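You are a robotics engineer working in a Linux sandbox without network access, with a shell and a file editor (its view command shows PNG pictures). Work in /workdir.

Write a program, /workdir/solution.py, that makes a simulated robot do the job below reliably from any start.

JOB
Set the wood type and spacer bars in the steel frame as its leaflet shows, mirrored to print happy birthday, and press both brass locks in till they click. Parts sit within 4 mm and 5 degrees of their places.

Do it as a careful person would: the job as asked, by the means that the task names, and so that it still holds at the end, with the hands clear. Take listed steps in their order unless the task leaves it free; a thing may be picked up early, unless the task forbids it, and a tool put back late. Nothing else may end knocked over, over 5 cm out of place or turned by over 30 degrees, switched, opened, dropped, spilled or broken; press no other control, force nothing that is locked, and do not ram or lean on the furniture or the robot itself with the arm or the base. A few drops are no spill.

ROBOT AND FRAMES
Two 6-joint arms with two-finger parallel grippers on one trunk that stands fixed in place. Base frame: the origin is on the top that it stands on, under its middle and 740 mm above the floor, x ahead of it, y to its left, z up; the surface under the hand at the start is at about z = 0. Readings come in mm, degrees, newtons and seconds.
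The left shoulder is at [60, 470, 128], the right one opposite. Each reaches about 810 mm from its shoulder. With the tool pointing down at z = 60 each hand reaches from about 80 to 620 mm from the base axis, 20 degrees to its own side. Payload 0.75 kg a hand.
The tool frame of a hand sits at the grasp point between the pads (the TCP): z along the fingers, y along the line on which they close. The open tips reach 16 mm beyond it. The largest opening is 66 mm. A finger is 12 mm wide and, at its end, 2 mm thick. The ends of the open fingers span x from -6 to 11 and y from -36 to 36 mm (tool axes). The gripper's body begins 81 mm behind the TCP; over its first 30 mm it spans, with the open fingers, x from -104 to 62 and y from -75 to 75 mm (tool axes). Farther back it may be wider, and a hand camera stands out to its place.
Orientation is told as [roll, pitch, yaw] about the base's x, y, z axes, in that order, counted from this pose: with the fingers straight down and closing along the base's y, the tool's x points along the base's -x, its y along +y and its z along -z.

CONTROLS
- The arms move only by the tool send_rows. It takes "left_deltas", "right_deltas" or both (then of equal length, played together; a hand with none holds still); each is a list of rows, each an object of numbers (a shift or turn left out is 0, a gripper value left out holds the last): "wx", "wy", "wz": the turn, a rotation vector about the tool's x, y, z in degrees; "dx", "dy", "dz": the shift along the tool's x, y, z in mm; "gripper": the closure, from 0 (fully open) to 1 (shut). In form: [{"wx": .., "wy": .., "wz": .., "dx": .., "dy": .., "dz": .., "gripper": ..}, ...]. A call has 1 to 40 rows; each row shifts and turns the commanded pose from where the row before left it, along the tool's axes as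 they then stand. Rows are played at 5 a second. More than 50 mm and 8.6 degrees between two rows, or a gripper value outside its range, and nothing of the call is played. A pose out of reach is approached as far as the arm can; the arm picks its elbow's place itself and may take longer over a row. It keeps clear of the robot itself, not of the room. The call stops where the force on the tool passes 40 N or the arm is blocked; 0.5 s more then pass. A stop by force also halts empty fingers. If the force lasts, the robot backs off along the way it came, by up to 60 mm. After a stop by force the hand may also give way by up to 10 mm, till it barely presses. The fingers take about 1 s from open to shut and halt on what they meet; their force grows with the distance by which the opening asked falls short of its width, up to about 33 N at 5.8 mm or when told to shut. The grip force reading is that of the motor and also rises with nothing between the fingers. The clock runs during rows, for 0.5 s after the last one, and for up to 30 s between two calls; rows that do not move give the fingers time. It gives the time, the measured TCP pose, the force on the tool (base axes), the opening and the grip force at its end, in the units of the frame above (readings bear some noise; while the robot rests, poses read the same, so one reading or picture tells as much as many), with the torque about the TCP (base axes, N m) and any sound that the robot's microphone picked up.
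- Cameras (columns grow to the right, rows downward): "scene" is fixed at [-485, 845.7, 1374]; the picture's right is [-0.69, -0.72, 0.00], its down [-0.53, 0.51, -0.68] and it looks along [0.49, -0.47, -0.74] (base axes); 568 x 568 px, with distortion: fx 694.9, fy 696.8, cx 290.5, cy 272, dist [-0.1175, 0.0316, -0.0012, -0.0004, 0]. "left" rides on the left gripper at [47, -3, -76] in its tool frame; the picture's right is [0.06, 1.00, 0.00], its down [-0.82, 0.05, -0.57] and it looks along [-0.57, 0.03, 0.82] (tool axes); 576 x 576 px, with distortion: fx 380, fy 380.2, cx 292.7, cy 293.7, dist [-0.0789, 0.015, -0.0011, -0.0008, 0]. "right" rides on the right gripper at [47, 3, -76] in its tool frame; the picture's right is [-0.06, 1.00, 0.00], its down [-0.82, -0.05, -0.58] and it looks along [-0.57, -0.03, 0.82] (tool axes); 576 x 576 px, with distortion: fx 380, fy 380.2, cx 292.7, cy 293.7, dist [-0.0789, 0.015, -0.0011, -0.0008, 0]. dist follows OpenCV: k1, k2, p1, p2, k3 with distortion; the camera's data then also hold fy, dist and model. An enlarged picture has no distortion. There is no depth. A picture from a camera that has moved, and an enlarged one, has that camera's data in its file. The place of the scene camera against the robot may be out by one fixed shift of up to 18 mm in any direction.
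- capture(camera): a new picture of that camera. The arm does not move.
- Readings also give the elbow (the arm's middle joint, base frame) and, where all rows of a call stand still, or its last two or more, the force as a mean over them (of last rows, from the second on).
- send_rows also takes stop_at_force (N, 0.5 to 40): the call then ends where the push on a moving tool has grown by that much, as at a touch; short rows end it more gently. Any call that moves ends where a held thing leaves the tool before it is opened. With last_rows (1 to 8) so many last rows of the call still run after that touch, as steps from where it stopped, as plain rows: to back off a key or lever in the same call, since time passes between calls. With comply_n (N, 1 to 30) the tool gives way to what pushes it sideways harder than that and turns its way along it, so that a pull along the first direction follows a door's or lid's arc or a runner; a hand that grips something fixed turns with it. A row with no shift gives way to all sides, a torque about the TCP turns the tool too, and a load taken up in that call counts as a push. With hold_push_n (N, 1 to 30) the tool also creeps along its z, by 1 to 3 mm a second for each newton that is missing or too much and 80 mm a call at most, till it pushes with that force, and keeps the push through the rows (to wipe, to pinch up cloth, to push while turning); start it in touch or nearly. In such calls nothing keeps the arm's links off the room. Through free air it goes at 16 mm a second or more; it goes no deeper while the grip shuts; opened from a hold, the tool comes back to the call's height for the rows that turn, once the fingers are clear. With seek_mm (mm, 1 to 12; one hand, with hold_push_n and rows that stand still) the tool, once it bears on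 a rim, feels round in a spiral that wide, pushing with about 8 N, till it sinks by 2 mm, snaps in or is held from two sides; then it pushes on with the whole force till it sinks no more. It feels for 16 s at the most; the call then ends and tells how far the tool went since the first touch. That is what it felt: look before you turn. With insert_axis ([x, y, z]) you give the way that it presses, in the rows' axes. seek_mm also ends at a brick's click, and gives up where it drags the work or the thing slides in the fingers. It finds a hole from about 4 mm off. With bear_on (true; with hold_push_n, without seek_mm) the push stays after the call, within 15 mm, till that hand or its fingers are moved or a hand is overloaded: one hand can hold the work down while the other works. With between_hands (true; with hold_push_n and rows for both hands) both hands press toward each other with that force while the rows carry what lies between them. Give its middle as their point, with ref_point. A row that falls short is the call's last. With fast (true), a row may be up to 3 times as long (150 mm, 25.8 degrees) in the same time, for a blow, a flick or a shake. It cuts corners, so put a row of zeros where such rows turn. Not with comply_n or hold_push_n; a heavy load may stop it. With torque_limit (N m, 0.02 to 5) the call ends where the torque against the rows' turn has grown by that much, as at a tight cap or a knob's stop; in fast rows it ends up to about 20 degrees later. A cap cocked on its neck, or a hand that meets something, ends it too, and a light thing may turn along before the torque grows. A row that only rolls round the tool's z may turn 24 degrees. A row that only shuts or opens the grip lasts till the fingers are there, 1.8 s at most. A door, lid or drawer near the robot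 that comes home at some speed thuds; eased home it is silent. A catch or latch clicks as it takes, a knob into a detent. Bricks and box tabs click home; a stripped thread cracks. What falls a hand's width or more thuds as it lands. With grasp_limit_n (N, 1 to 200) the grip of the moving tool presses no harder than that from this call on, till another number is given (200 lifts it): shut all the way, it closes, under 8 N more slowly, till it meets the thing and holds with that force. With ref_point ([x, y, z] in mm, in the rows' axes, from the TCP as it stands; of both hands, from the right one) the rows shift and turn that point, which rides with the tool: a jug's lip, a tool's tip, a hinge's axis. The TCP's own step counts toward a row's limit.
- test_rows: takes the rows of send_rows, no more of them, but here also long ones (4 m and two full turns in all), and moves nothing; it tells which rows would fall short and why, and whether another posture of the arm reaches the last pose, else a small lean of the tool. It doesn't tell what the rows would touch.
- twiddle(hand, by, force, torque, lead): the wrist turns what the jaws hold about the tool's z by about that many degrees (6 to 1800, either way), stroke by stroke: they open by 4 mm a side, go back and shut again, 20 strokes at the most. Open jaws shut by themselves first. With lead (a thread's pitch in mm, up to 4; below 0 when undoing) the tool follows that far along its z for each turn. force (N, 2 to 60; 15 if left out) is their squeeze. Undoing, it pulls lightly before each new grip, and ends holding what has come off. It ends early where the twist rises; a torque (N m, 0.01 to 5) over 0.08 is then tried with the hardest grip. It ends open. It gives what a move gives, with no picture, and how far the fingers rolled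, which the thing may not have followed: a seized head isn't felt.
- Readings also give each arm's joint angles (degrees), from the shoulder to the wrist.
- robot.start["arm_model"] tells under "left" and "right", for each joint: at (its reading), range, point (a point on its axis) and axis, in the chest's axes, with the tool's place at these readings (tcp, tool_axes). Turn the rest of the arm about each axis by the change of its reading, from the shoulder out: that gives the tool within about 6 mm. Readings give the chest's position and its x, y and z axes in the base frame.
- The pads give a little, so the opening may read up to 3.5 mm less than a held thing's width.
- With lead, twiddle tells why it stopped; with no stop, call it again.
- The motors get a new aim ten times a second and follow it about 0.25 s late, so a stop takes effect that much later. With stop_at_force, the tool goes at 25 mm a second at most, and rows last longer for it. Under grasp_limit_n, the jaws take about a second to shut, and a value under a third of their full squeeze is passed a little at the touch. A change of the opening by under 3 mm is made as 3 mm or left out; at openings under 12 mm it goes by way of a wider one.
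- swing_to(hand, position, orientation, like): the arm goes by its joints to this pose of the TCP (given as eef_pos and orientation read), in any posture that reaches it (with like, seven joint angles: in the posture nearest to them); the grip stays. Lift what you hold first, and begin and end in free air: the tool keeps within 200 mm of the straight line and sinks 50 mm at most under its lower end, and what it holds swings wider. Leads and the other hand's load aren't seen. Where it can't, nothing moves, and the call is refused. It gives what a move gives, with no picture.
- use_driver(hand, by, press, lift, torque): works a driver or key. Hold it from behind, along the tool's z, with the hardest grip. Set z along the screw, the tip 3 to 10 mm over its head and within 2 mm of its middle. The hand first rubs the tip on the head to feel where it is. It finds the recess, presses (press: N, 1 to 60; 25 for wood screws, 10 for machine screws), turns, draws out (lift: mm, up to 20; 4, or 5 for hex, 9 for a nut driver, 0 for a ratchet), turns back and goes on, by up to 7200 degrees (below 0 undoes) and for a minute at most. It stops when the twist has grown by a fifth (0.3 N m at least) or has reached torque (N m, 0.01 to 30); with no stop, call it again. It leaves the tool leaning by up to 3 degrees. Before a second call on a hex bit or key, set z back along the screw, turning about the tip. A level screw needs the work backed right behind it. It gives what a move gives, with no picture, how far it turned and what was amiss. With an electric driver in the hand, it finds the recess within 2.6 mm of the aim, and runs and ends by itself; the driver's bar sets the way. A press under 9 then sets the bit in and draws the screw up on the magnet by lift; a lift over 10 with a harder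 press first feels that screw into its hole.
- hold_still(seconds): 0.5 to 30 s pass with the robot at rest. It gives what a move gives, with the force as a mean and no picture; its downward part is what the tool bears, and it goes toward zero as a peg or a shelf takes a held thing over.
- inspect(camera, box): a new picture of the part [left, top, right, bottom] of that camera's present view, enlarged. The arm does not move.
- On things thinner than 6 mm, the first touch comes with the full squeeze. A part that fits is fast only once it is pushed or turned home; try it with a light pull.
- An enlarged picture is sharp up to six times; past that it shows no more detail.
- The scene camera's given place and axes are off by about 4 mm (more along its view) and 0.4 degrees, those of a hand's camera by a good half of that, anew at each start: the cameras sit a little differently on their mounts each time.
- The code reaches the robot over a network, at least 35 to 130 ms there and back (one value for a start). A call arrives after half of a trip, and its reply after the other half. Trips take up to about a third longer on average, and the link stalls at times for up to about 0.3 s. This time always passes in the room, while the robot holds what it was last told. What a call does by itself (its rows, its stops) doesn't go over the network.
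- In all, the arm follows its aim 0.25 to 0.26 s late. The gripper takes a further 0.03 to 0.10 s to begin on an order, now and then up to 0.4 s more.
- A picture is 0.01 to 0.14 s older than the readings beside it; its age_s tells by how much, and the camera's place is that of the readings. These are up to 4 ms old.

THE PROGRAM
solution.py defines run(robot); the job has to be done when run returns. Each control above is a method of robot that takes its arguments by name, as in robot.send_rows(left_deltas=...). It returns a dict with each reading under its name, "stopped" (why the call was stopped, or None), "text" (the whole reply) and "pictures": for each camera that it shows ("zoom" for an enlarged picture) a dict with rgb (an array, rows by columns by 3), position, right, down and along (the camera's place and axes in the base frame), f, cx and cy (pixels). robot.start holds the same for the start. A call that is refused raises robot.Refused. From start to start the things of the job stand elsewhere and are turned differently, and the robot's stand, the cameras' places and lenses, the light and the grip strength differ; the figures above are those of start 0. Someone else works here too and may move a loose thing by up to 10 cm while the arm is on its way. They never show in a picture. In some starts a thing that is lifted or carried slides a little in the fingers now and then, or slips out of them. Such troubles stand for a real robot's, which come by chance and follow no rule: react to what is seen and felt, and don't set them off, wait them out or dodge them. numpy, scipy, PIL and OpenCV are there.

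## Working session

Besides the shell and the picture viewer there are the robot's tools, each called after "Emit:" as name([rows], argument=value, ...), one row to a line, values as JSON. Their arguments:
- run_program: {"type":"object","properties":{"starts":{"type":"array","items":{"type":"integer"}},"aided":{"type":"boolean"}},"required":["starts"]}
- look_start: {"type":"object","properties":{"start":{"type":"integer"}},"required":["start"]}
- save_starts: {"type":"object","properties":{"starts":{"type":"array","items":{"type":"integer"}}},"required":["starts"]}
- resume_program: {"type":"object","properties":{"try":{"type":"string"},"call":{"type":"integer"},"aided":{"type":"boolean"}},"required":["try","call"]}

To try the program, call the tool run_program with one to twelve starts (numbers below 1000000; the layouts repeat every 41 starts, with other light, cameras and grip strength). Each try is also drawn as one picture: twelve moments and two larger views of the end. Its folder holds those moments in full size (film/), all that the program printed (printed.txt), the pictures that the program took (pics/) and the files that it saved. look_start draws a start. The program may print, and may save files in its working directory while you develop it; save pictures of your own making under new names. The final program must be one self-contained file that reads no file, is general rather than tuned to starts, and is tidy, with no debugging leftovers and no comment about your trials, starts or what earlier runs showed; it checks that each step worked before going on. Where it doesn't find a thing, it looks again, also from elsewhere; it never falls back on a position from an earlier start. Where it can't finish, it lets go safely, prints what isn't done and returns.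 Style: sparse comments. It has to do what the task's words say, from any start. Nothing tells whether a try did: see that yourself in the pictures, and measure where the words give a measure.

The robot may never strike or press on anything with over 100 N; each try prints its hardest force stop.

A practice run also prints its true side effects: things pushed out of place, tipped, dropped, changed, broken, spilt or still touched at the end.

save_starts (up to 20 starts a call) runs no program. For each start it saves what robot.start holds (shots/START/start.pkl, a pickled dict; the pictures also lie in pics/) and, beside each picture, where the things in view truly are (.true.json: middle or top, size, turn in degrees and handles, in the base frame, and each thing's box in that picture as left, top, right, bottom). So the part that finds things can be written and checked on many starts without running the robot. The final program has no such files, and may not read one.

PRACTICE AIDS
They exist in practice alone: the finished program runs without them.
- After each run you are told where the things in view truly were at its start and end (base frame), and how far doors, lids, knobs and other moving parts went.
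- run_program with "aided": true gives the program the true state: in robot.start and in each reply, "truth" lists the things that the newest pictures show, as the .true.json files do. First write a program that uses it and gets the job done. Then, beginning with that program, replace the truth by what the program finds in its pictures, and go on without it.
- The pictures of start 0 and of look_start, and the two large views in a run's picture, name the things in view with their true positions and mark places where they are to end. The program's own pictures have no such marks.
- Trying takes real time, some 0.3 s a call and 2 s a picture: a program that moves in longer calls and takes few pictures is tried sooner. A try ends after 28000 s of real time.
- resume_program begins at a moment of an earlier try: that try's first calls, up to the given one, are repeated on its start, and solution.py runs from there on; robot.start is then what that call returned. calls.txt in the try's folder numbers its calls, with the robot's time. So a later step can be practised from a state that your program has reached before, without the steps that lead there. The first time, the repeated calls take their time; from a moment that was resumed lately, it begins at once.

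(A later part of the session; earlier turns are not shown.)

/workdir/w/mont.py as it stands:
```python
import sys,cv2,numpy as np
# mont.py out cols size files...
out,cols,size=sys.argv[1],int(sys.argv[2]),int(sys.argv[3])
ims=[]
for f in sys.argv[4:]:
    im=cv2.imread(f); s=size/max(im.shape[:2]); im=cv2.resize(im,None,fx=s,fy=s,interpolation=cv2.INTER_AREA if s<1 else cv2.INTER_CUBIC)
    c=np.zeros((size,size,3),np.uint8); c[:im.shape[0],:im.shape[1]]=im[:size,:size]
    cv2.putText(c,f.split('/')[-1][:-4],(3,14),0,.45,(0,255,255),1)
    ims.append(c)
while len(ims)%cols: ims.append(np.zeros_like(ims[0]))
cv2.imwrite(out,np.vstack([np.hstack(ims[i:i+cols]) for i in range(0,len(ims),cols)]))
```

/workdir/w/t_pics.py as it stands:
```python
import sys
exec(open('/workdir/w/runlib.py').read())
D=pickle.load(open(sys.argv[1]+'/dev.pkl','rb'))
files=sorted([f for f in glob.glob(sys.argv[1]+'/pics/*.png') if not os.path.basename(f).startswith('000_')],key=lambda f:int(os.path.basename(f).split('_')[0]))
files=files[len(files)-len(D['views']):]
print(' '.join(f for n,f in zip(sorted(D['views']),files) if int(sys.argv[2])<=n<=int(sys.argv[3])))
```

Emit:
run_program(starts=[15,17,19,20,21,24,26,27,28,29,57,66])

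```text
start 15: the program ran to its end; ended at 1267 s after 509 calls; force stops 0; side effects: none; picture: runs/028_start15/film.png
truly, at the start (base frame, mm): steel type frame middle [325.0, 0.0, 17.0], turned -90.0 degrees; flower block middle [476.0, -65.0, 21.0], turned -49.0 degrees; letter h block middle [293.0, -151.0, 21.0], turned 64.0 degrees; letter a block middle [311.0, 389.0, 21.0], turned 1.0 degrees; letter p block middle [495.0, -308.0, 21.0], turned 33.0 degrees; letter p block middle [204.0, 191.0, 21.0], turned 71.0 degrees; letter y block middle [249.0, -298.0, 21.0], turned -4.0 degrees; flower block middle [527.0, 291.0, 21.0], turned -18.0 degrees; letter b block middle [304.0, -330.0, 21.0], turned -104.0 degrees; letter i block middle [405.0, 361.0, 21.0], turned -164.0 degrees; letter r block middle [475.0, -115.0, 21.0], turned 102.0 degrees; letter t block middle [114.0, 239.0, 12.0], turned -88.0 degrees; letter h block middle [468.0, 99.0, 21.0], turned -167.0 degrees; letter d block middle [239.0, 266.0, 21.0], turned 81.0 degrees; letter a block middle [254.0, -202.0, 21.0], turned 146.0 degrees; letter y block middle [322.0, 271.0, 21.0], turned -89.0 degrees
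truly, at the end (base frame, mm): steel type frame middle [326.0, 0.0, 17.0], turned -90.0 degrees; flower block middle [358.0, 67.0, 25.0], turned -90.0 degrees; letter h block middle [307.0, 3.0, 25.0], turned -90.0 degrees; letter a block middle [358.0, -20.0, 25.0], turned -90.0 degrees; letter p block middle [358.0, 2.0, 25.0], turned -90.0 degrees; letter p block middle [358.0, 22.0, 25.0], turned -90.0 degrees; letter y block middle [358.0, 43.0, 25.0], turned -90.0 degrees; flower block middle [358.0, -68.0, 25.0], turned -90.0 degrees; letter b block middle [307.0, -72.0, 25.0], turned -90.0 degrees; letter i block middle [307.0, -55.0, 25.0], turned -90.0 degrees; letter r block middle [307.0, -38.0, 25.0], turned -90.0 degrees; letter t block middle [307.0, -18.0, 25.0], turned -90.0 degrees; letter h block middle [358.0, -43.0, 25.0], turned 90.0 degrees; letter d block middle [307.0, 25.0, 25.0], turned -90.0 degrees; letter a block middle [307.0, 48.0, 25.0], turned -90.0 degrees; letter y block middle [307.0, 71.0, 25.0], turned -90.0 degrees
  STOP 437 stopped in row 5 (right hand): the held thing left the tool; the commanded pose is now the measured one
Trying again: the lock slipped out of the hand
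== step 21 call 501 t 1246.6 cpu 149
DONE t 1264.8 []

start 17: the program ran to its end; ended at 1257 s after 517 calls; force stops 0; side effects: none; picture: runs/028_start17/film.png
truly, at the start (base frame, mm): steel type frame middle [325.0, 0.0, 17.0], turned -90.0 degrees; flower block middle [402.0, 180.0, 21.0], turned -140.0 degrees; letter h block middle [299.0, -309.0, 21.0], turned -134.0 degrees; letter p block middle [372.0, -171.0, 21.0], turned 122.0 degrees; letter p block middle [152.0, 283.0, 12.0], turned -65.0 degrees; letter y block middle [83.0, -151.0, 12.0], turned -84.0 degrees; flower block middle [501.0, 169.0, 21.0], turned -97.0 degrees; letter b block middle [240.0, -182.0, 21.0], turned 98.0 degrees; letter i block middle [363.0, 123.0, 21.0], turned -69.0 degrees; letter r block middle [370.0, -317.0, 21.0], turned 40.0 degrees; letter t block middle [83.0, -88.0, 12.0], turned -143.0 degrees; letter h block middle [410.0, -388.0, 21.0], turned 119.0 degrees; letter d block middle [198.0, 191.0, 21.0], turned -157.0 degrees; letter a block middle [231.0, -289.0, 21.0], turned 149.0 degrees; letter y block middle [490.0, 106.0, 21.0], turned -171.0 degrees; spacer bar middle [358.0, 373.0, 17.0], turned 72.0 degrees
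truly, at the end (base frame, mm): steel type frame middle [326.0, 0.0, 17.0], turned -90.0 degrees; flower block middle [358.0, 67.0, 25.0], turned -90.0 degrees; letter h block middle [307.0, 3.0, 25.0], turned 90.0 degrees; letter a block middle [358.0, -20.0, 25.0], turned -90.0 degrees; letter p block middle [358.0, 2.0, 25.0], turned -90.0 degrees; letter p block middle [358.0, 22.0, 25.0], turned -90.0 degrees; letter y block middle [307.0, 71.0, 25.0], turned -90.0 degrees; flower block middle [358.0, -68.0, 25.0], turned 90.0 degrees; letter b block middle [307.0, -72.0, 25.0], turned -90.0 degrees; letter i block middle [307.0, -55.0, 25.0], turned 90.0 degrees; letter r block middle [307.0, -38.0, 25.0], turned -90.0 degrees; letter t block middle [307.0, -18.0, 25.0], turned -90.0 degrees; letter h block middle [358.0, -43.0, 25.0], turned 90.0 degrees; letter d block middle [307.0, 25.0, 25.0], turned -90.0 degrees; letter a block middle [307.0, 49.0, 25.0], turned -90.0 degrees; letter y block middle [358.0, 42.0, 25.0], turned -90.0 degrees
  STOP 481 stopped in row 8 (right hand): the held thing left the tool; the commanded pose is now the measured one
Trying again: the lock slipped out of the hand
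== step 21 call 507 t 1233.4 cpu 165
DONE t 1254.7 []

start 19: the program ran to its end; ended at 1291 s after 531 calls; force stops 0; side effects: none; picture: runs/028_start19/film.png
truly, at the start (base frame, mm): steel type frame middle [325.0, -50.0, 17.0], turned -90.0 degrees; flower block middle [406.0, 91.0, 21.0], turned -56.0 degrees; letter h block middle [48.0, -256.0, 12.0], turned -47.0 degrees; letter a block middle [164.0, 305.0, 12.0], turned -14.0 degrees; letter p block middle [379.0, -331.0, 21.0], turned 16.0 degrees; letter p block middle [97.0, 135.0, 12.0], turned -152.0 degrees; letter y block middle [262.0, -437.0, 21.0], turned -83.0 degrees; flower block middle [463.0, 201.0, 21.0], turned -65.0 degrees; letter b block middle [166.0, -194.0, 11.0], turned -103.0 degrees; letter i block middle [365.0, 218.0, 21.0], turned -157.0 degrees; letter r block middle [477.0, -197.0, 21.0], turned 3.0 degrees; letter t block middle [214.0, 149.0, 21.0], turned -5.0 degrees; letter h block middle [522.0, -331.0, 21.0], turned -158.0 degrees; letter d block middle [229.0, 234.0, 21.0], turned -120.0 degrees; letter a block middle [279.0, -362.0, 21.0], turned 33.0 degrees; letter y block middle [489.0, -50.0, 21.0], turned -93.0 degrees
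truly, at the end (base frame, mm): steel type frame middle [326.0, -50.0, 17.0], turned -90.0 degrees; flower block middle [358.0, 17.0, 25.0], turned -90.0 degrees; letter h block middle [358.0, -93.0, 25.0], turned -90.0 degrees; letter a block middle [307.0, 0.0, 25.0], turned -90.0 degrees; letter p block middle [358.0, -28.0, 25.0], turned -90.0 degrees; letter p block middle [358.0, -48.0, 25.0], turned -90.0 degrees; letter y block middle [307.0, 22.0, 25.0], turned -90.0 degrees; flower block middle [358.0, -118.0, 25.0], turned -90.0 degrees; letter b block middle [307.0, -121.0, 25.0], turned -90.0 degrees; letter i block middle [307.0, -105.0, 25.0], turned -90.0 degrees; letter r block middle [307.0, -87.0, 25.0], turned -90.0 degrees; letter t block middle [307.0, -66.0, 25.0], turned -90.0 degrees; letter h block middle [307.0, -46.0, 25.0], turned -90.0 degrees; letter d block middle [307.0, -23.0, 25.0], turned -90.0 degrees; letter a block middle [358.0, -69.0, 25.0], turned -90.0 degrees; letter y block middle [358.0, -7.0, 25.0], turned -90.0 degrees
== step 21 call 523 t 1273.4 cpu 149
DONE t 1288.5 []

start 20: the program ran to its end; ended at 1261 s after 520 calls; force stops 0; side effects: none; picture: runs/028_start20/film.png
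truly, at the start (base frame, mm): steel type frame middle [325.0, 50.0, 17.0], turned -90.0 degrees; flower block middle [322.0, 263.0, 21.0], turned -94.0 degrees; letter h block middle [237.0, -319.0, 21.0], turned 108.0 degrees; letter a block middle [230.0, 459.0, 18.0], turned -56.0 degrees; letter p block middle [476.0, -183.0, 21.0], turned 63.0 degrees; letter p block middle [194.0, 248.0, 21.0], turned -3.0 degrees; letter y block middle [296.0, -136.0, 21.0], turned -5.0 degrees; flower block middle [501.0, 301.0, 21.0], turned -67.0 degrees; letter b block middle [157.0, -353.0, 12.0], turned 14.0 degrees; letter i block middle [497.0, 63.0, 21.0], turned 121.0 degrees; letter r block middle [498.0, -89.0, 21.0], turned -82.0 degrees; letter t block middle [200.0, 329.0, 21.0], turned 5.0 degrees; letter h block middle [444.0, -77.0, 21.0], turned -26.0 degrees; letter d block middle [297.0, 365.0, 21.0], turned -109.0 degrees; letter a block middle [138.0, -56.0, 12.0], turned 175.0 degrees; letter y block middle [419.0, 244.0, 21.0], turned -10.0 degrees
truly, at the end (base frame, mm): steel type frame middle [326.0, 50.0, 17.0], turned -90.0 degrees; flower block middle [358.0, 116.0, 25.0], turned 90.0 degrees; letter h block middle [307.0, 53.0, 25.0], turned -90.0 degrees; letter a block middle [358.0, 30.0, 25.0], turned -90.0 degrees; letter p block middle [358.0, 72.0, 25.0], turned -90.0 degrees; letter p block middle [358.0, 52.0, 25.0], turned -90.0 degrees; letter y block middle [358.0, 92.0, 25.0], turned -90.0 degrees; flower block middle [358.0, -18.0, 25.0], turned -90.0 degrees; letter b block middle [307.0, -22.0, 25.0], turned -90.0 degrees; letter i block middle [307.0, -5.0, 25.0], turned 90.0 degrees; letter r block middle [307.0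, 12.0, 25.0], turned -90.0 degrees; letter t block middle [307.0, 32.0, 25.0], turned -90.0 degrees; letter h block middle [358.0, 7.0, 25.0], turned 90.0 degrees; letter d block middle [307.0, 75.0, 25.0], turned -90.0 degrees; letter a block middle [307.0, 98.0, 25.0], turned -90.0 degrees; letter y block middle [307.0, 120.0, 25.0], turned -90.0 degrees
Trying again: something is in the hand's way
Trying again: the bar does not go in
== step 21 call 513 t 1245.1 cpu 139
DONE t 1258.3 []

start 21: the program ran to its end; ended at 1233 s after 502 calls; force stops 0; side effects: none; picture: runs/028_start21/film.png
truly, at the start (base frame, mm): steel type frame middle [325.0, 0.0, 17.0], turned -90.0 degrees; flower block middle [357.0, 199.0, 21.0], turned -158.0 degrees; letter h block middle [116.0, -56.0, 12.0], turned -88.0 degrees; letter a block middle [237.0, 234.0, 21.0], turned 160.0 degrees; letter p block middle [480.0, 40.0, 21.0], turned -147.0 degrees; letter p block middle [300.0, -136.0, 21.0], turned 145.0 degrees; letter y block middle [201.0, -151.0, 21.0], turned 133.0 degrees; flower block middle [519.0, 302.0, 21.0], turned -4.0 degrees; letter b block middle [301.0, -230.0, 21.0], turned -93.0 degrees; letter i block middle [326.0, 327.0, 21.0], turned -29.0 degrees; letter r block middle [492.0, -111.0, 21.0], turned 61.0 degrees; letter t block middle [164.0, 215.0, 12.0], turned -128.0 degrees; letter h block middle [477.0, -63.0, 21.0], turned 92.0 degrees; letter d block middle [291.0, 385.0, 21.0], turned 16.0 degrees; letter a block middle [269.0, -297.0, 21.0], turned 75.0 degrees; letter y block middle [408.0, 160.0, 21.0], turned 88.0 degrees
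truly, at the end (base frame, mm): steel type frame middle [326.0, 0.0, 17.0], turned -90.0 degrees; flower block middle [358.0, 67.0, 25.0], turned -90.0 degrees; letter h block middle [358.0, -43.0, 25.0], turned -90.0 degrees; letter a block middle [307.0, 48.0, 25.0], turned -90.0 degrees; letter p block middle [358.0, 22.0, 25.0], turned -90.0 degrees; letter p block middle [358.0, 2.0, 25.0], turned -90.0 degrees; letter y block middle [307.0, 72.0, 25.0], turned -90.0 degrees; flower block middle [358.0, -68.0, 25.0], turned -90.0 degrees; letter b block middle [307.0, -71.0, 25.0], turned -90.0 degrees; letter i block middle [307.0, -55.0, 25.0], turned 90.0 degrees; letter r block middle [307.0, -38.0, 25.0], turned -90.0 degrees; letter t block middle [307.0, -18.0, 25.0], turned -90.0 degrees; letter h block middle [307.0, 3.0, 25.0], turned 90.0 degrees; letter d block middle [307.0, 26.0, 25.0], turned -90.0 degrees; letter a block middle [358.0, -20.0, 25.0], turned -90.0 degrees; letter y block middle [358.0, 43.0, 25.0], turned -90.0 degrees
Trying again: something is in the hand's way
== step 21 call 494 t 1212.9 cpu 175
DONE t 1230.9 []

start 24: the program ran to its end; ended at 1164 s after 492 calls; force stops 0; side effects: none; picture: runs/028_start24/film.png
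truly, at the start (base frame, mm): steel type frame middle [325.0, 0.0, 17.0], turned -90.0 degrees; flower block middle [464.0, 154.0, 21.0], turned 162.0 degrees; letter h block middle [284.0, -154.0, 21.0], turned 53.0 degrees; letter a block middle [182.0, 213.0, 18.0], turned -138.0 degrees; letter p block middle [408.0, -385.0, 21.0], turned -127.0 degrees; letter p block middle [243.0, 282.0, 21.0], turned 120.0 degrees; letter y block middle [307.0, -287.0, 21.0], turned 118.0 degrees; flower block middle [320.0, 356.0, 21.0], turned 160.0 degrees; letter b block middle [199.0, -240.0, 21.0], turned 128.0 degrees; letter i block middle [428.0, 263.0, 21.0], turned 8.0 degrees; letter r block middle [502.0, -163.0, 21.0], turned 23.0 degrees; letter t block middle [150.0, 342.0, 12.0], turned -114.0 degrees; letter h block middle [510.0, -344.0, 21.0], turned 134.0 degrees; letter d block middle [71.0, 279.0, 12.0], turned 106.0 degrees; letter a block middle [66.0, -159.0, 12.0], turned 14.0 degrees; letter y block middle [336.0, 159.0, 21.0], turned -129.0 degrees
truly, at the end (base frame, mm): steel type frame middle [326.0, -1.0, 17.0], turned -90.0 degrees; flower block middle [358.0, -69.0, 25.0], turned 90.0 degrees; letter h block middle [307.0, 2.0, 25.0], turned -90.0 degrees; letter a block middle [308.0, 49.0, 25.0], turned -90.0 degrees; letter p block middle [358.0, 1.0, 25.0], turned -90.0 degrees; letter p block middle [358.0, 21.0, 25.0], turned -90.0 degrees; letter y block middle [308.0, 71.0, 25.0], turned -90.0 degrees; flower block middle [359.0, 66.0, 25.0], turned -90.0 degrees; letter b block middle [307.0, -72.0, 25.0], turned -90.0 degrees; letter i block middle [307.0, -56.0, 25.0], turned 90.0 degrees; letter r block middle [307.0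, -39.0, 25.0], turned -90.0 degrees; letter t block middle [307.0, -19.0, 25.0], turned -90.0 degrees; letter h block middle [358.0, -44.0, 25.0], turned 90.0 degrees; letter d block middle [307.0, 24.0, 25.0], turned -90.0 degrees; letter a block middle [358.0, -21.0, 25.0], turned -90.0 degrees; letter y block middle [359.0, 41.0, 25.0], turned -90.0 degrees
== step 21 call 483 t 1141.3 cpu 138
DONE t 1161.2 []

start 26: the program ran to its end; ended at 1665 s after 634 calls; force stops 0; side effects: none; picture: runs/028_start26/film.png
truly, at the start (base frame, mm): steel type frame middle [325.0, 0.0, 17.0], turned -90.0 degrees; flower block middle [411.0, 153.0, 21.0], turned 99.0 degrees; letter h block middle [238.0, -380.0, 21.0], turned -164.0 degrees; letter a block middle [193.0, 362.0, 21.0], turned 99.0 degrees; letter p block middle [338.0, -338.0, 21.0], turned 99.0 degrees; letter p block middle [119.0, 202.0, 12.0], turned -150.0 degrees; letter y block middle [161.0, -254.0, 10.0], turned -151.0 degrees; flower block middle [383.0, 212.0, 21.0], turned -126.0 degrees; letter b block middle [288.0, -393.0, 21.0], turned -176.0 degrees; letter i block middle [510.0, -42.0, 21.0], turned -20.0 degrees; letter r block middle [352.0, -142.0, 21.0], turned -131.0 degrees; letter t block middle [150.0, -109.0, 12.0], turned -71.0 degrees; letter h block middle [321.0, -216.0, 21.0], turned -78.0 degrees; letter d block middle [227.0, 277.0, 21.0], turned -121.0 degrees; letter a block middle [288.0, -293.0, 21.0], turned -102.0 degrees; letter y block middle [475.0, 144.0, 21.0], turned 154.0 degrees
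truly, at the end (base frame, mm): steel type frame middle [325.0, -1.0, 17.0], turned -90.0 degrees; flower block middle [358.0, -69.0, 25.0], turned -90.0 degrees; letter h block middle [295.0, 3.0, 25.0], turned 86.0 degrees; letter a block middle [358.0, -19.0, 25.0], turned -90.0 degrees; letter p block middle [358.0, 3.0, 25.0], turned -90.0 degrees; letter p block middle [358.0, 23.0, 25.0], turned -90.0 degrees; letter y block middle [307.0, 71.0, 25.0], turned -90.0 degrees; flower block middle [358.0, 67.0, 25.0], turned -90.0 degrees; letter b block middle [289.0, -71.0, 25.0], turned -94.0 degrees; letter i block middle [290.0, -54.0, 25.0], turned -94.0 degrees; letter r block middle [290.0, -38.0, 25.0], turned -94.0 degrees; letter t block middle [293.0, -17.0, 25.0], turned -94.0 degrees; letter h block middle [358.0, -42.0, 25.0], turned 90.0 degrees; letter d block middle [296.0, 26.0, 25.0], turned -94.0 degrees; letter a block middle [298.0, 48.0, 25.0], turned -94.0 degrees; letter y block middle [358.0, 43.0, 25.0], turned -90.0 degrees
  STOP 142 stopped in row 6 (left hand): the held thing left the tool; the commanded pose is now the measured one
Trying again: the P slipped out of the hand
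Trying again: the bar does not go in
  STOP 378 stopped in row 8 (right hand): the held thing left the tool; the commanded pose is now the measured one
Trying again: the A slipped out of the hand
  STOP 474 stopped in row 14 (right hand): the held thing left the tool; the commanded pose is now the measured one
Trying again: the bar slipped out of the hand
Trying again: the bar does not go in
== step 17 call 628 t 1638.6 cpu 255
<run_path>.Failure: the stray bar was not caught

start 27: the program ran to its end; ended at 1284 s after 522 calls; force stops 0; side effects: none; picture: runs/028_start27/film.png
truly, at the start (base frame, mm): steel type frame middle [325.0, 0.0, 17.0], turned -90.0 degrees; flower block middle [408.0, 376.0, 21.0], turned 137.0 degrees; letter h block middle [167.0, -228.0, 11.0], turned -11.0 degrees; letter a block middle [218.0, 323.0, 21.0], turned -20.0 degrees; letter p block middle [378.0, -287.0, 21.0], turned -89.0 degrees; letter p block middle [115.0, 176.0, 12.0], turned 57.0 degrees; letter y block middle [271.0, -290.0, 21.0], turned 86.0 degrees; flower block middle [317.0, 392.0, 21.0], turned 105.0 degrees; letter b block middle [247.0, -354.0, 21.0], turned -81.0 degrees; letter i block middle [406.0, 239.0, 21.0], turned -160.0 degrees; letter r block middle [516.0, -260.0, 21.0], turned 155.0 degrees; letter t block middle [141.0, -114.0, 12.0], turned 66.0 degrees; letter h block middle [397.0, 135.0, 21.0], turned -166.0 degrees; letter d block middle [263.0, 228.0, 21.0], turned -86.0 degrees; letter a block middle [44.0, -128.0, 12.0], turned 171.0 degrees; letter y block middle [340.0, 209.0, 21.0], turned -163.0 degrees
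truly, at the end (base frame, mm): steel type frame middle [326.0, 0.0, 17.0], turned -90.0 degrees; flower block middle [358.0, -68.0, 25.0], turned -90.0 degrees; letter h block middle [307.0, 3.0, 25.0], turned 90.0 degrees; letter a block middle [358.0, -20.0, 25.0], turned -90.0 degrees; letter p block middle [358.0, 22.0, 25.0], turned -90.0 degrees; letter p block middle [358.0, 2.0, 25.0], turned -90.0 degrees; letter y block middle [307.0, 71.0, 25.0], turned -90.0 degrees; flower block middle [358.0, 66.0, 25.0], turned -90.0 degrees; letter b block middle [307.0, -72.0, 25.0], turned -90.0 degrees; letter i block middle [307.0, -55.0, 25.0], turned -90.0 degrees; letter r block middle [307.0, -38.0, 25.0], turned -90.0 degrees; letter t block middle [307.0, -18.0, 25.0], turned -90.0 degrees; letter h block middle [358.0, -43.0, 25.0], turned 90.0 degrees; letter d block middle [307.0, 25.0, 25.0], turned -90.0 degrees; letter a block middle [307.0, 48.0, 25.0], turned -90.0 degrees; letter y block middle [358.0, 42.0, 25.0], turned -90.0 degrees
  STOP 489 stopped in row 6 (right hand): the held thing left the tool; the commanded pose is now the measured one
Trying again: the lock slipped out of the hand
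== step 21 call 514 t 1263.2 cpu 163
DONE t 1281.5 []

start 28: the program ran to its end; ended at 1257 s after 525 calls; force stops 0; side effects: none; picture: runs/028_start28/film.png
truly, at the start (base frame, mm): steel type frame middle [325.0, 0.0, 17.0], turned -90.0 degrees; flower block middle [476.0, 26.0, 21.0], turned 144.0 degrees; letter h block middle [195.0, -115.0, 21.0], turned -23.0 degrees; letter a block middle [206.0, 253.0, 21.0], turned 109.0 degrees; letter p block middle [447.0, -212.0, 21.0], turned -180.0 degrees; letter p block middle [203.0, 316.0, 21.0], turned -42.0 degrees; letter y block middle [218.0, -432.0, 10.0], turned 4.0 degrees; flower block middle [312.0, 258.0, 21.0], turned 93.0 degrees; letter b block middle [223.0, -306.0, 21.0], turned -88.0 degrees; letter i block middle [322.0, 155.0, 21.0], turned -90.0 degrees; letter r block middle [543.0, -273.0, 17.0], turned -67.0 degrees; letter t block middle [118.0, 198.0, 12.0], turned -157.0 degrees; letter h block middle [346.0, -217.0, 21.0], turned 41.0 degrees; letter d block middle [262.0, 409.0, 18.0], turned -178.0 degrees; letter a block middle [202.0, -241.0, 21.0], turned -156.0 degrees; letter y block middle [498.0, 279.0, 21.0], turned 135.0 degrees
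truly, at the end (base frame, mm): steel type frame middle [326.0, 0.0, 17.0], turned -90.0 degrees; flower block middle [358.0, -68.0, 25.0], turned 90.0 degrees; letter h block middle [358.0, -43.0, 25.0], turned -90.0 degrees; letter a block middle [358.0, -20.0, 25.0], turned -90.0 degrees; letter p block middle [358.0, 2.0, 25.0], turned -90.0 degrees; letter p block middle [358.0, 22.0, 25.0], turned -90.0 degrees; letter y block middle [307.0, 71.0, 25.0], turned -90.0 degrees; flower block middle [358.0, 67.0, 25.0], turned -90.0 degrees; letter b block middle [307.0, -71.0, 25.0], turned -90.0 degrees; letter i block middle [307.0, -55.0, 25.0], turned 90.0 degrees; letter r block middle [307.0, -38.0, 25.0], turned -90.0 degrees; letter t block middle [307.0, -18.0, 25.0], turned -90.0 degrees; letter h block middle [307.0, 3.0, 25.0], turned -90.0 degrees; letter d block middle [307.0, 25.0, 25.0], turned -90.0 degrees; letter a block middle [307.0, 48.0, 25.0], turned -90.0 degrees; letter y block middle [358.0, 42.0, 25.0], turned -90.0 degrees
== step 21 call 515 t 1233.1 cpu 152
DONE t 1254.2 []

start 29: the program ran to its end; ended at 1405 s after 548 calls; force stops 0; side effects: none; picture: runs/028_start29/film.png
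truly, at the start (base frame, mm): steel type frame middle [325.0, 0.0, 17.0], turned -90.0 degrees; flower block middle [483.0, -39.0, 21.0], turned -111.0 degrees; letter h block middle [306.0, -365.0, 21.0], turned 142.0 degrees; letter a block middle [241.0, 338.0, 21.0], turned -163.0 degrees; letter p block middle [375.0, -307.0, 21.0], turned -117.0 degrees; letter p block middle [185.0, 215.0, 18.0], turned -123.0 degrees; letter y block middle [199.0, -129.0, 21.0], turned -150.0 degrees; flower block middle [502.0, 111.0, 21.0], turned 57.0 degrees; letter b block middle [172.0, -209.0, 11.0], turned 1.0 degrees; letter i block middle [324.0, 371.0, 21.0], turned -6.0 degrees; letter r block middle [377.0, -380.0, 21.0], turned -16.0 degrees; letter t block middle [277.0, 167.0, 21.0], turned -120.0 degrees; letter h block middle [378.0, -135.0, 21.0], turned 61.0 degrees; letter d block middle [263.0, 386.0, 21.0], turned -77.0 degrees; letter a block middle [248.0, -422.0, 12.0], turned 99.0 degrees; letter y block middle [444.0, 162.0, 21.0], turned 42.0 degrees
truly, at the end (base frame, mm): steel type frame middle [326.0, -1.0, 17.0], turned -90.0 degrees; flower block middle [359.0, 67.0, 25.0], turned -90.0 degrees; letter h block middle [358.0, -44.0, 25.0], turned 90.0 degrees; letter a block middle [358.0, -21.0, 25.0], turned -90.0 degrees; letter p block middle [359.0, 21.0, 25.0], turned -90.0 degrees; letter p block middle [358.0, 1.0, 25.0], turned -90.0 degrees; letter y block middle [308.0, 70.0, 25.0], turned -90.0 degrees; flower block middle [358.0, -69.0, 25.0], turned -90.0 degrees; letter b block middle [307.0, -72.0, 25.0], turned -90.0 degrees; letter i block middle [307.0, -55.0, 25.0], turned 90.0 degrees; letter r block middle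 [307.0, -38.0, 25.0], turned -90.0 degrees; letter t block middle [307.0, -17.0, 25.0], turned -90.0 degrees; letter h block middle [307.0, 3.0, 25.0], turned -90.0 degrees; letter d block middle [308.0, 26.0, 25.0], turned -90.0 degrees; letter a block middle [308.0, 48.0, 25.0], turned -90.0 degrees; letter y block middle [359.0, 41.0, 25.0], turned -90.0 degrees
  STOP 506 stopped in row 9 (right hand): the held thing left the tool; the commanded pose is now the measured one
Trying again: the lock slipped out of the hand
Trying again: a lock does not click
== step 21 call 540 t 1387.9 cpu 200
DONE t 1402.1 []

start 57: the program ran to its end; ended at 1275 s after 523 calls; force stops 0; side effects: none; picture: runs/028_start57/film.png
truly, at the start (base frame, mm): steel type frame middle [325.0, -50.0, 17.0], turned -90.0 degrees; flower block middle [510.0, 223.0, 21.0], turned -29.0 degrees; letter h block middle [101.0, -271.0, 12.0], turned 118.0 degrees; letter a block middle [309.0, 325.0, 21.0], turned -92.0 degrees; letter p block middle [352.0, -419.0, 21.0], turned 146.0 degrees; letter p block middle [149.0, 256.0, 12.0], turned 36.0 degrees; letter y block middle [201.0, -277.0, 21.0], turned -2.0 degrees; flower block middle [502.0, 149.0, 21.0], turned -144.0 degrees; letter b block middle [40.0, -98.0, 12.0], turned 126.0 degrees; letter i block middle [503.0, -29.0, 21.0], turned -133.0 degrees; letter r block middle [494.0, -366.0, 21.0], turned 158.0 degrees; letter t block middle [261.0, 301.0, 21.0], turned 176.0 degrees; letter d block middle [110.0, 162.0, 12.0], turned 13.0 degrees; letter a block middle [281.0, -419.0, 21.0], turned -25.0 degrees; letter y block middle [329.0, 196.0, 21.0], turned 25.0 degrees; spacer bar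 middle [403.0, 271.0, 17.0], turned -102.0 degrees
truly, at the end (base frame, mm): steel type frame middle [326.0, -50.0, 17.0], turned -90.0 degrees; flower block middle [358.0, 17.0, 25.0], turned 90.0 degrees; letter h block middle [307.0, -47.0, 25.0], turned 90.0 degrees; letter a block middle [358.0, -70.0, 25.0], turned -90.0 degrees; letter p block middle [358.0, -28.0, 25.0], turned -90.0 degrees; letter p block middle [358.0, -48.0, 25.0], turned -90.0 degrees; letter y block middle [358.0, -8.0, 25.0], turned -90.0 degrees; flower block middle [358.0, -118.0, 25.0], turned 90.0 degrees; letter b block middle [307.0, -121.0, 25.0], turned -90.0 degrees; letter i block middle [307.0, -105.0, 25.0], turned -90.0 degrees; letter r block middle [307.0, -88.0, 25.0], turned -90.0 degrees; letter t block middle [307.0, -68.0, 25.0], turned -90.0 degrees; letter h block middle [358.0, -93.0, 25.0], turned 90.0 degrees; letter d block middle [307.0, -25.0, 25.0], turned -90.0 degrees; letter a block middle [307.0, -2.0, 25.0], turned -90.0 degrees; letter y block middle [307.0, 20.0, 25.0], turned -90.0 degrees
  STOP 154 stopped in row 7 (right hand): the held thing left the tool; the commanded pose is now the measured one
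Trying again: the P slipped out of the hand
  STOP 452 stopped in row 5 (right hand): the held thing left the tool; the commanded pose is now the measured one
Trying again: the lock slipped out of the hand
== step 21 call 515 t 1256.9 cpu 155
DONE t 1272.1 []

start 66: the program ran to its end; ended at 1289 s after 516 calls; force stops 0; side effects: none; picture: runs/028_start66/film.png
truly, at the start (base frame, mm): steel type frame middle [325.0, 0.0, 17.0], turned -90.0 degrees; flower block middle [413.0, 187.0, 21.0], turned 6.0 degrees; letter h block middle [259.0, -141.0, 21.0], turned 83.0 degrees; letter a block middle [170.0, 204.0, 12.0], turned -157.0 degrees; letter p block middle [505.0, -357.0, 21.0], turned 146.0 degrees; letter p block middle [220.0, 317.0, 21.0], turned -162.0 degrees; letter y block middle [298.0, -216.0, 21.0], turned 141.0 degrees; flower block middle [336.0, 361.0, 21.0], turned -157.0 degrees; letter b block middle [185.0, -186.0, 19.0], turned 131.0 degrees; letter i block middle [499.0, 12.0, 21.0], turned 114.0 degrees; letter r block middle [478.0, -53.0, 21.0], turned -1.0 degrees; letter t block middle [278.0, 191.0, 21.0], turned 10.0 degrees; letter h block middle [468.0, -294.0, 21.0], turned 57.0 degrees; letter d block middle [231.0, 380.0, 21.0], turned -20.0 degrees; letter a block middle [210.0, -394.0, 21.0], turned 53.0 degrees; letter y block middle [515.0, 291.0, 21.0], turned 141.0 degrees
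truly, at the end (base frame, mm): steel type frame middle [326.0, 0.0, 17.0], turned -90.0 degrees; flower block middle [358.0, -68.0, 25.0], turned -90.0 degrees; letter h block middle [307.0, 3.0, 25.0], turned -90.0 degrees; letter a block middle [358.0, -20.0, 25.0], turned -90.0 degrees; letter p block middle [358.0, 2.0, 25.0], turned -90.0 degrees; letter p block middle [358.0, 22.0, 25.0], turned -90.0 degrees; letter y block middle [307.0, 70.0, 25.0], turned -90.0 degrees; flower block middle [358.0, 67.0, 25.0], turned -90.0 degrees; letter b block middle [307.0, -72.0, 25.0], turned -90.0 degrees; letter i block middle [307.0, -55.0, 25.0], turned -90.0 degrees; letter r block middle [307.0, -38.0, 25.0], turned -90.0 degrees; letter t block middle [307.0, -18.0, 25.0], turned -90.0 degrees; letter h block middle [358.0, -43.0, 25.0], turned 90.0 degrees; letter d block middle [307.0, 25.0, 25.0], turned -90.0 degrees; letter a block middle [307.0, 48.0, 25.0], turned -90.0 degrees; letter y block middle [358.0, 42.0, 25.0], turned -90.0 degrees
== step 21 call 508 t 1268.1 cpu 158
DONE t 1286.5 []
```

```bash
cd /workdir/runs; for s in 028_start15 028_start17 028_start27 028_start29 028_start57 027_start6 027_start12 027_start14; do echo "## $s"; grep -B3 -A1 "STOP" $s/log.txt | grep -v "^--" | grep -E "inspect|pick|STOP|Trying" | cut -c1-130; done
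```

```text
## 028_start15
  [423] inspect lock_@[293, -187, 16] 330/0 -> lock_@[293, -186, 15] 338/56
  [427] pick right True open 44.1/45.0 tilt 41 q [ 71.  18. 104. -38.  79. -51.] rest [ 293.3 -186.7   20. ]
  [434] inspect lock@[293, -187, 20] 338/0 -> lock@[295, -187, 20] 234/65
  STOP 437 stopped in row 5 (right hand): the held thing left the tool; the commanded pose is now the measured one
Trying again: the lock slipped out of the hand
## 028_start17
  [466] inspect lock_@[300, -186, 16] 273/0 -> lock_@[301, -186, 15] 329/63
  [471] pick right True open 43.9/45.0 tilt 35 q [ 63.  -4. 132. -44.  38. -98.] rest [ 300.1 -185.9   20. ]
  [478] inspect lock@[300, -186, 20] 329/0 -> lock@[300, -187, 19] 212/64
  STOP 481 stopped in row 8 (right hand): the held thing left the tool; the commanded pose is now the measured one
Trying again: the lock slipped out of the hand
## 028_start27
  [473] inspect lock_@[520, -331, 15] 187/0 -> lock_@[521, -331, 15] 233/37
  [478] pick right True open 44.2/45.0 tilt 36 q [ 11.  10. 113.  33.  26. 132.] rest [ 278.5 -191.9   20. ]
  [485] inspect lock@[278, -192, 20] 233/0 -> lock@[282, -192, 20] 240/64
  STOP 489 stopped in row 6 (right hand): the held thing left the tool; the commanded pose is now the measured one
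Trying again: the lock slipped out of the hand
## 028_start29
  [490] inspect lock_@[466, -138, 15] 149/0 -> lock_@[467, -132, 15] 254/40
  [494] pick right True open 21.0/22.0 tilt -0 q [ 39.  38.  59.   3.  83. -54.] rest [ 301.3 -191.6   15.5]
  [501] inspect lock_@[301, -192, 16] 254/0 -> lock_@[301, -192, 15] 296/64
  STOP 506 stopped in row 9 (right hand): the held thing left the tool; the commanded pose is now the measured one
Trying again: the lock slipped out of the hand
## 028_start57
  [150] inspect P@[357, -414, 19] 155/62 -> P@[358, -415, 20] 225/90
  [153] pick right True open 32.9/34.0 tilt 17 q [  21.  -11.  131.  -20.   53. -118.] 
  STOP 154 stopped in row 7 (right hand): the held thing left the tool; the commanded pose is now the measured one
Trying again: the P slipped out of the hand
  [437] inspect lock_@[501, -222, 15] 250/25 -> lock_@[501, -225, 15] 266/40
  [441] pick right True open 21.1/22.0 tilt 16 q [  31.   21.   91.   -7.   55. -166.] rest [ 282.9 -236.    15.5]
  [448] inspect lock_@[283, -236, 16] 266/0 -> lock_@[282, -237, 15] 342/57
  STOP 452 stopped in row 5 (right hand): the held thing left the tool; the commanded pose is now the measured one
Trying again: the lock slipped out of the hand
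## 027_start6
  [404] inspect lock_@[474, -318, 15] 292/71 -> lock_@[475, -319, 15] 352/65
  [408] pick right True open 44.2/45.0 tilt 36 q [ 35.  33.  78. -31.  89. -54.] rest [ 297.1 -189.7   20. ]
  [415] inspect lock@[297, -190, 20] 352/0 -> lock@[299, -191, 19] 277/65
  STOP 418 stopped in row 6 (right hand): the held thing left the tool; the commanded pose is now the measured one
Trying again: the lock slipped out of the hand
## 027_start12
  [481] inspect lock_@[278, -185, 16] 323/0 -> lock_@[278, -184, 15] 338/59
  [485] pick right True open 44.0/45.0 tilt 41 q [ 73.  18. 104. -38.  84. -54.] rest [ 278.1 -185.5   20. ]
  [492] inspect lock@[278, -185, 20] 338/0 -> lock@[278, -187, 19] 220/63
  STOP 496 stopped in row 8 (right hand): the held thing left the tool; the commanded pose is now the measured one
Trying again: the lock slipped out of the hand
## 027_start14
  [258] inspect R@[488, -328, 18] 143/54 -> R@[488, -327, 19] 238/95
  [262] pick right True open 33.0/34.0 tilt 16 q [ 26.  26.  81. -17.  84. -60.] 
  STOP 263 stopped in row 7 (right hand): the held thing left the tool; the commanded pose is now the measured one
  [412] inspect bar@[396, 248, 17] 451/180 -> bar@[393, 247, 18] 457/183
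  STOP 416 stopped in row 8 (left hand): the held thing left the tool; the commanded pose is now the measured one
Trying again: the bar slipped out of the hand
  [473] inspect lock_@[326, -173, 15] 187/24 -> lock_@[327, -173, 15] 237/60
  STOP 478 stopped in row 9 (right hand): the held thing left the tool; the commanded pose is now the measured one
Trying again: the lock slipped out of the hand
  [489] inspect lock_@[320, -169, 15] 91/0 -> lock_@[320, -170, 15] 217/36
  [494] pick right True open 44.1/45.0 tilt 34 q [ 32.   7. 118.  41.  56.  86.] rest [ 283.3 -184.7   20. ]
  [501] inspect lock@[283, -185, 20] 217/0 -> lock@[285, -185, 21] 211/65
  STOP 505 stopped in row 8 (right hand): the held thing left the tool; the commanded pose is now the measured one
Trying again: the lock slipped out of the hand
```

```bash
cd /workdir/runs; sed -n '/== step 17 /,$p' 028_start26/log.txt | cut -c1-150 | head -120
```

```text
== step 17 call 445 t 1062.7 cpu 156
  [447] sight F [331.4   2.2   8.4   0.1   0.1   0.5] None
      [-30.7  70.2  19.6] -> [-38.1  72.7  19.6] [-1.7, 0.1, -0.2]
      [-30.7  48.2  19.6] -> [-38.6  51.4  19.8] [-1.8, 1.1, 0.0]
      [-30.7  25.4  19.6] -> [-38.7  28.3  20. ] [-2.2, -0.9, -0.2]
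      [-30.7   4.6  19.6] -> [-38.8   6.8  19.1] [-2.7, -0.8, 0.1]
      [-30.7 -15.9  19.6] -> [-38.9 -12.8  18.9] [-3.1, 0.8, 0.1]
      [-30.7 -35.8  19.6] -> [-39.  -34.5  17.6] [-2.9, -1.2, -0.3]
      [-30.7 -54.2  19.6] -> [-39.2 -51.5  18.7] [-3.4, 0.3, -0.8]
      [-30.7 -71.   19.6] -> [-39.  -68.2  18.5] [-3.7, -1.1, -1.2]
  [464] stroke 8 right [16.7 16.8 17.  16.1 16.  14.7 15.7 15.5]
  [466] sight F [330.7   2.1   9.1   0.1   0.2   0.5] None
      meas Y True [ 0.1  0.5 -4.4] q0.67
  [468] inspect bar@[551, -335, 10] 463/185 -> bar@[550, -335, 7] 328/131
  [473] pick right True open 13.9/17.0 tilt -0 q [ 14.  33.  68.   3.  81. -78.] rest [ 281.  -187.2   16.5]
  STOP 474 stopped in row 14 (right hand): the held thing left the tool; the commanded pose is now the measured one
Trying again: the bar slipped out of the hand
== step 17 call 476 t 1156.6 cpu 162
  [478] inspect bar@[305, -258, 17] 454/182 -> bar@[305, -258, 17] 311/124
  [481] pick right True open 13.9/17.0 tilt 25 q [ 43.  22.  90.  -2.  95. -14.] 
  [483] sight F [330.4   2.5   9.1   0.   -0.    0.6] G [ 0.3 -0.9 -0. ] pad [  0.7 -29.   15.4] q0.80
      [-6.  -4.  30.  -8.   0.1 -1.5] -> [-4.2 -3.7 29.8 -7.9 -0.1 -1.6] 
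      [-6.  -4.  19.  -8.   0.1 -1.5] -> [-4.1 -2.9 20.  -7.7 -0.1 -1.8] 
      [ 1.  -4.  18.  -8.   0.1 -1.5] -> [-0.8 -2.9 18.4 -7.8  0.1 -1.3] 
      [ 1.  -4.  12.  -8.   0.1 -1. ] -> [-0.1 -3.  12.4 -7.7 -0.1 -0.7] 
      [ 1.5  7.  12.  -8.  -0.   0. ] -> [-0.2  7.4 12.6 -7.9 -0.1  0.2] 
Trying again: the bar does not go in
== step 17 call 490 t 1191.5 cpu 166
  [492] sight F [330.5   2.3   9.    0.   -0.    0.6] G [ 0.3 -1.5  0.3] pad [  0.8 -28.7  15.5] q0.77
      [-6.  -4.  30.  -8.   0.1 -1.5] -> [-6.  -3.9 30.  -7.9  0.1 -1.5] 
      [-6.  -4.  19.  -8.   0.1 -1.5] -> [-5.  -2.4 19.4 -7.8 -0.1 -1.4] 
      [ 1.  -4.  18.  -8.   0.1 -1.5] -> [-1.3 -2.4 18.1 -7.9  0.2 -1.3] 
      [ 1.  -4.  12.  -8.   0.1 -1. ] -> [-0.4 -1.9 13.1 -7.6  0.1 -0.8] 
      [ 1.5  7.  12.  -8.   0.  -0. ] -> [ 0.1  8.4 13.5 -7.9 -0.2  0.2] 
Trying again: the bar does not go in
  [506] sight F [331.4   3.1   8.9   0.2   0.1   0.5] None
      meas Y True [ 0.1  1.8 -0.3] q0.73
== step 17 call 506 t 1224.7 cpu 168
  [508] inspect bar@[281, -187, 16] 311/0 -> None
  [510] inspect bar@[281, -187, 16] 311/0 -> bar@[277, -194, 17] 371/148
  STOP 514 stopped in row 9 (right hand): the held thing left the tool; the commanded pose is now the measured one
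Trying again: the bar slipped out of the hand
== step 17 call 516 t 1252.0 cpu 173
  [518] sight F [330.8   2.3   8.9   0.1   0.1   0.6] None
  [518] stray_in bar ('bar@[337, -21, 30] 513/0', array([-0.,  0.,  1.]), np.float64(0.71))
== step 17 call 518 t 1257.7 cpu 176
  [520] sight F [330.5   1.9   8.3  -0.1  -0.1   0.6] None
  [520] stray_in bar ('bar@[338, -19, 41] 249/0', array([ 0.1, -0. ,  1. ]), np.float64(0.78))
  [524] pick right False open 32.9/17.0 tilt 2 q [ 59.  36.  57.  -2.  88. -34.] 
Trying again: the stray bar was not caught
== step 17 call 524 t 1287.1 cpu 185
  [526] sight F [330.8   2.1   8.9   0.1   0.1   0.5] None
      meas bar True [ 4.  -0.9  0. ] q0.56
  [526] stray_in bar ('bar@[337, -14, 34] 508/0', array([-0. , -0.1,  1. ]), np.float64(0.75))
== step 17 call 526 t 1291.6 cpu 189
  [528] sight F [330.6   2.1   8.8   0.2   0.2   0.6] None
  [528] stray_in bar ('bar@[337, -10, 33] 476/0', array([-0., -0.,  1.]), np.float64(0.77))
  [531] pick right False open 32.9/17.0 tilt 2 q [ 56.  37.  56.   3.  92. -38.] 
Trying again: the stray bar was not caught
== step 17 call 531 t 1316.8 cpu 196
  [533] sight F [330.6   2.1   8.7   0.1   0.1   0.6] None
      meas bar True [ 4.  -0.8 -0.1] q0.58
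  [533] stray_in bar ('bar@[332, -22, 39] 493/0', array([-0. ,  0.1,  1. ]), np.float64(0.68))
== step 17 call 533 t 1321.3 cpu 200
  [535] sight F [330.2   2.5   8.8   0.1   0.1   0.6] None
  [535] stray_in bar ('bar@[332, -13, 47] 340/0', array([-0.1,  0. ,  1. ]), np.float64(0.72))
  [539] pick right False open 32.9/17.0 tilt 1 q [ 59.  38.  54.  -1.  91. -30.] 
Trying again: the stray bar was not caught
== step 17 call 539 t 1344.3 cpu 202
  [541] sight F [330.8   2.3   8.9   0.1   0.2   0.6] None
      meas bar True [ 4.  -0.7 -0.1] q0.56
  [541] stray_in bar ('bar@[332, -22, 39] 514/0', array([ 0., -0.,  1.]), np.float64(0.72))
== step 17 call 541 t 1348.8 cpu 205
  [543] sight F [330.3   2.7   8.9   0.    0.1   0.8] None
  [543] stray_in bar ('bar@[332, -8, 47] 371/0', array([0., 0., 1.]), np.float64(0.77))
  [548] pick left False open 32.9/17.0 tilt 1 q [ 62.  44.  42.  -1.  92. -35.] 
Trying again: the stray bar was not caught
== step 17 call 548 t 1374.6 cpu 208
  [550] sight F [330.8   2.6   9.1   0.1   0.1   0.6] None
      meas bar True [ 4.  -0.6 -0.4] q0.49
  [550] stray_in bar ('bar@[332, -23, 39] 523/0', array([0., 0., 1.]), np.float64(0.72))
== step 17 call 550 t 1379.3 cpu 211
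  [553] sight F [330.2   2.6   8.9   0.    0.1   0.7] None
  [553] stray_in bar ('bar@[332, -6, 47] 371/0', array([-0.,  0.,  1.]), np.float64(0.77))
  [557] pick right False open 32.9/17.0 tilt 0 q [ 59.  39.  51.   1.  91. -31.] 
Trying again: the stray bar was not caught
== step 17 call 557 t 1407.2 cpu 214
  [559] sight F [330.9   2.1   8.8   0.1   0.1   0.6] None
      meas bar True [ 4.1 -0.7 -0.1] q0.58
  [559] stray_in bar ('bar@[332, -22, 39] 496/0', array([0., 0., 1.]), np.float64(0.68))
== step 17 call 559 t 1411.7 cpu 216
  [561] sight F [330.2   2.7   8.9   0.    0.1   0.7] None
  [561] stray_in bar ('bar@[332, -6, 47] 370/0', array([-0., -0.,  1.]), np.float64(0.77))
  [566] pick left False open 32.9/17.0 tilt 0 q [ 62.  42.  46.  -1.  90. -35.] 
Trying again: the stray bar was not caught
== step 17 call 566 t 1435.6 cpu 217
  [568] sight F [330.8   2.2   8.8   0.    0.1   0.5] None
      meas bar True [ 4.  -0.6 -0.3] q0.50
  [568] stray_in bar ('bar@[332, -24, 39] 524/0', array([0., 0., 1.]), np.float64(0.73))
== step 17 call 568 t 1440.3 cpu 220
  [571] sight F [330.4   2.5   8.9  -0.    0.1   0.7] None
  [571] stray_in bar ('bar@[332, -15, 48] 355/0', array([-0.,  0.,  1.]), np.float64(0.72))
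  [575] pick right False open 32.9/17.0 tilt -13 q [ 56.  27.  73.   9.  70. -36.] 
Trying again: the stray bar was not caught
== step 17 call 575 t 1466.3 cpu 222
  [577] sight F [330.6   2.1   8.9   0.1   0.1   0.6] None
  [577] stray_in bar ('bar@[332, -22, 39] 486/0', array([-0., -0.,  1.]), np.float64(0.68))
== step 17 call 577 t 1470.8 cpu 225
  [579] sight F [330.1   2.5   8.9  -0.    0.1   0.8] None
  [579] stray_in bar ('bar@[333, -13, 43] 353/0', array([ 0.1, -0.1,  1. ]), np.float64(0.68))
  [583] pick right False open 23.9/17.0 tilt -3 q [ 54.  32.  64.   8.  85. -35.] 
Trying again: the stray bar was not caught
== step 17 call 583 t 1493.2 cpu 227
  [585] sight F [330.6   1.8   8.8   0.1   0.1   0.6] None
      meas bar True [ 1.5 -0.8 -2.1] q0.52
  [585] stray_in bar ('bar@[327, -22, 41] 538/0', array([0. , 0.1, 1. ]), np.float64(0.76))
== step 17 call 585 t 1497.8 cpu 231
  [587] sight F [330.4   2.4   8.9   0.2   0.1   0.6] None
  [587] stray_in bar ('bar@[327, -18, 39] 380/0', array([ 0., -0.,  1.]), np.float64(0.58))
  [592] pick left False open 32.9/17.0 tilt 2 q [ 62.  49.  34.   1.  98. -37.] 
```

```bash
cd /workdir/w; grep -E "^slab" ../runs/028_start26/log.txt | tr ',' '\n' | grep -A2 bar | xargs; grep -E "bar|Trying" ../runs/028_start26/log.txt | head -16 | cut -c1-140 | tail -15; python3 mont.py a.png 4 480 $(ls ../runs/028_start26/pics/000_scene.png) $(python3 t_pics.py ../runs/028_start26 468 514)
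```

```text
  [55] inspect bar@[385, 355, 16] 572/229 -> bar@[383, 353, 16] 348/139
      meas bar True [-5.  -0.7  0.1] q0.89
      meas bar True [-0.4 -0.2  0. ] q0.85
Trying again: the P slipped out of the hand
  [204] inspect bar@[492, 317, 18] 536/214 -> bar@[502, 349, 16] 356/142
Trying again: the bar does not go in
      meas bar True [-21.7   0.4   0.1] q0.59
      meas bar True [-21.9   0.6  -0.1] q0.64
      meas bar True [-0.2  0.4 -0.1] q0.77
Trying again: the A slipped out of the hand
  [468] inspect bar@[551, -335, 10] 463/185 -> bar@[550, -335, 7] 328/131
Trying again: the bar slipped out of the hand
  [478] inspect bar@[305, -258, 17] 454/182 -> bar@[305, -258, 17] 311/124
Trying again: the bar does not go in
Trying again: the bar does not go inxargs: unmatched single quote; by default quotes are special to xargs unless you use the -0 option
```

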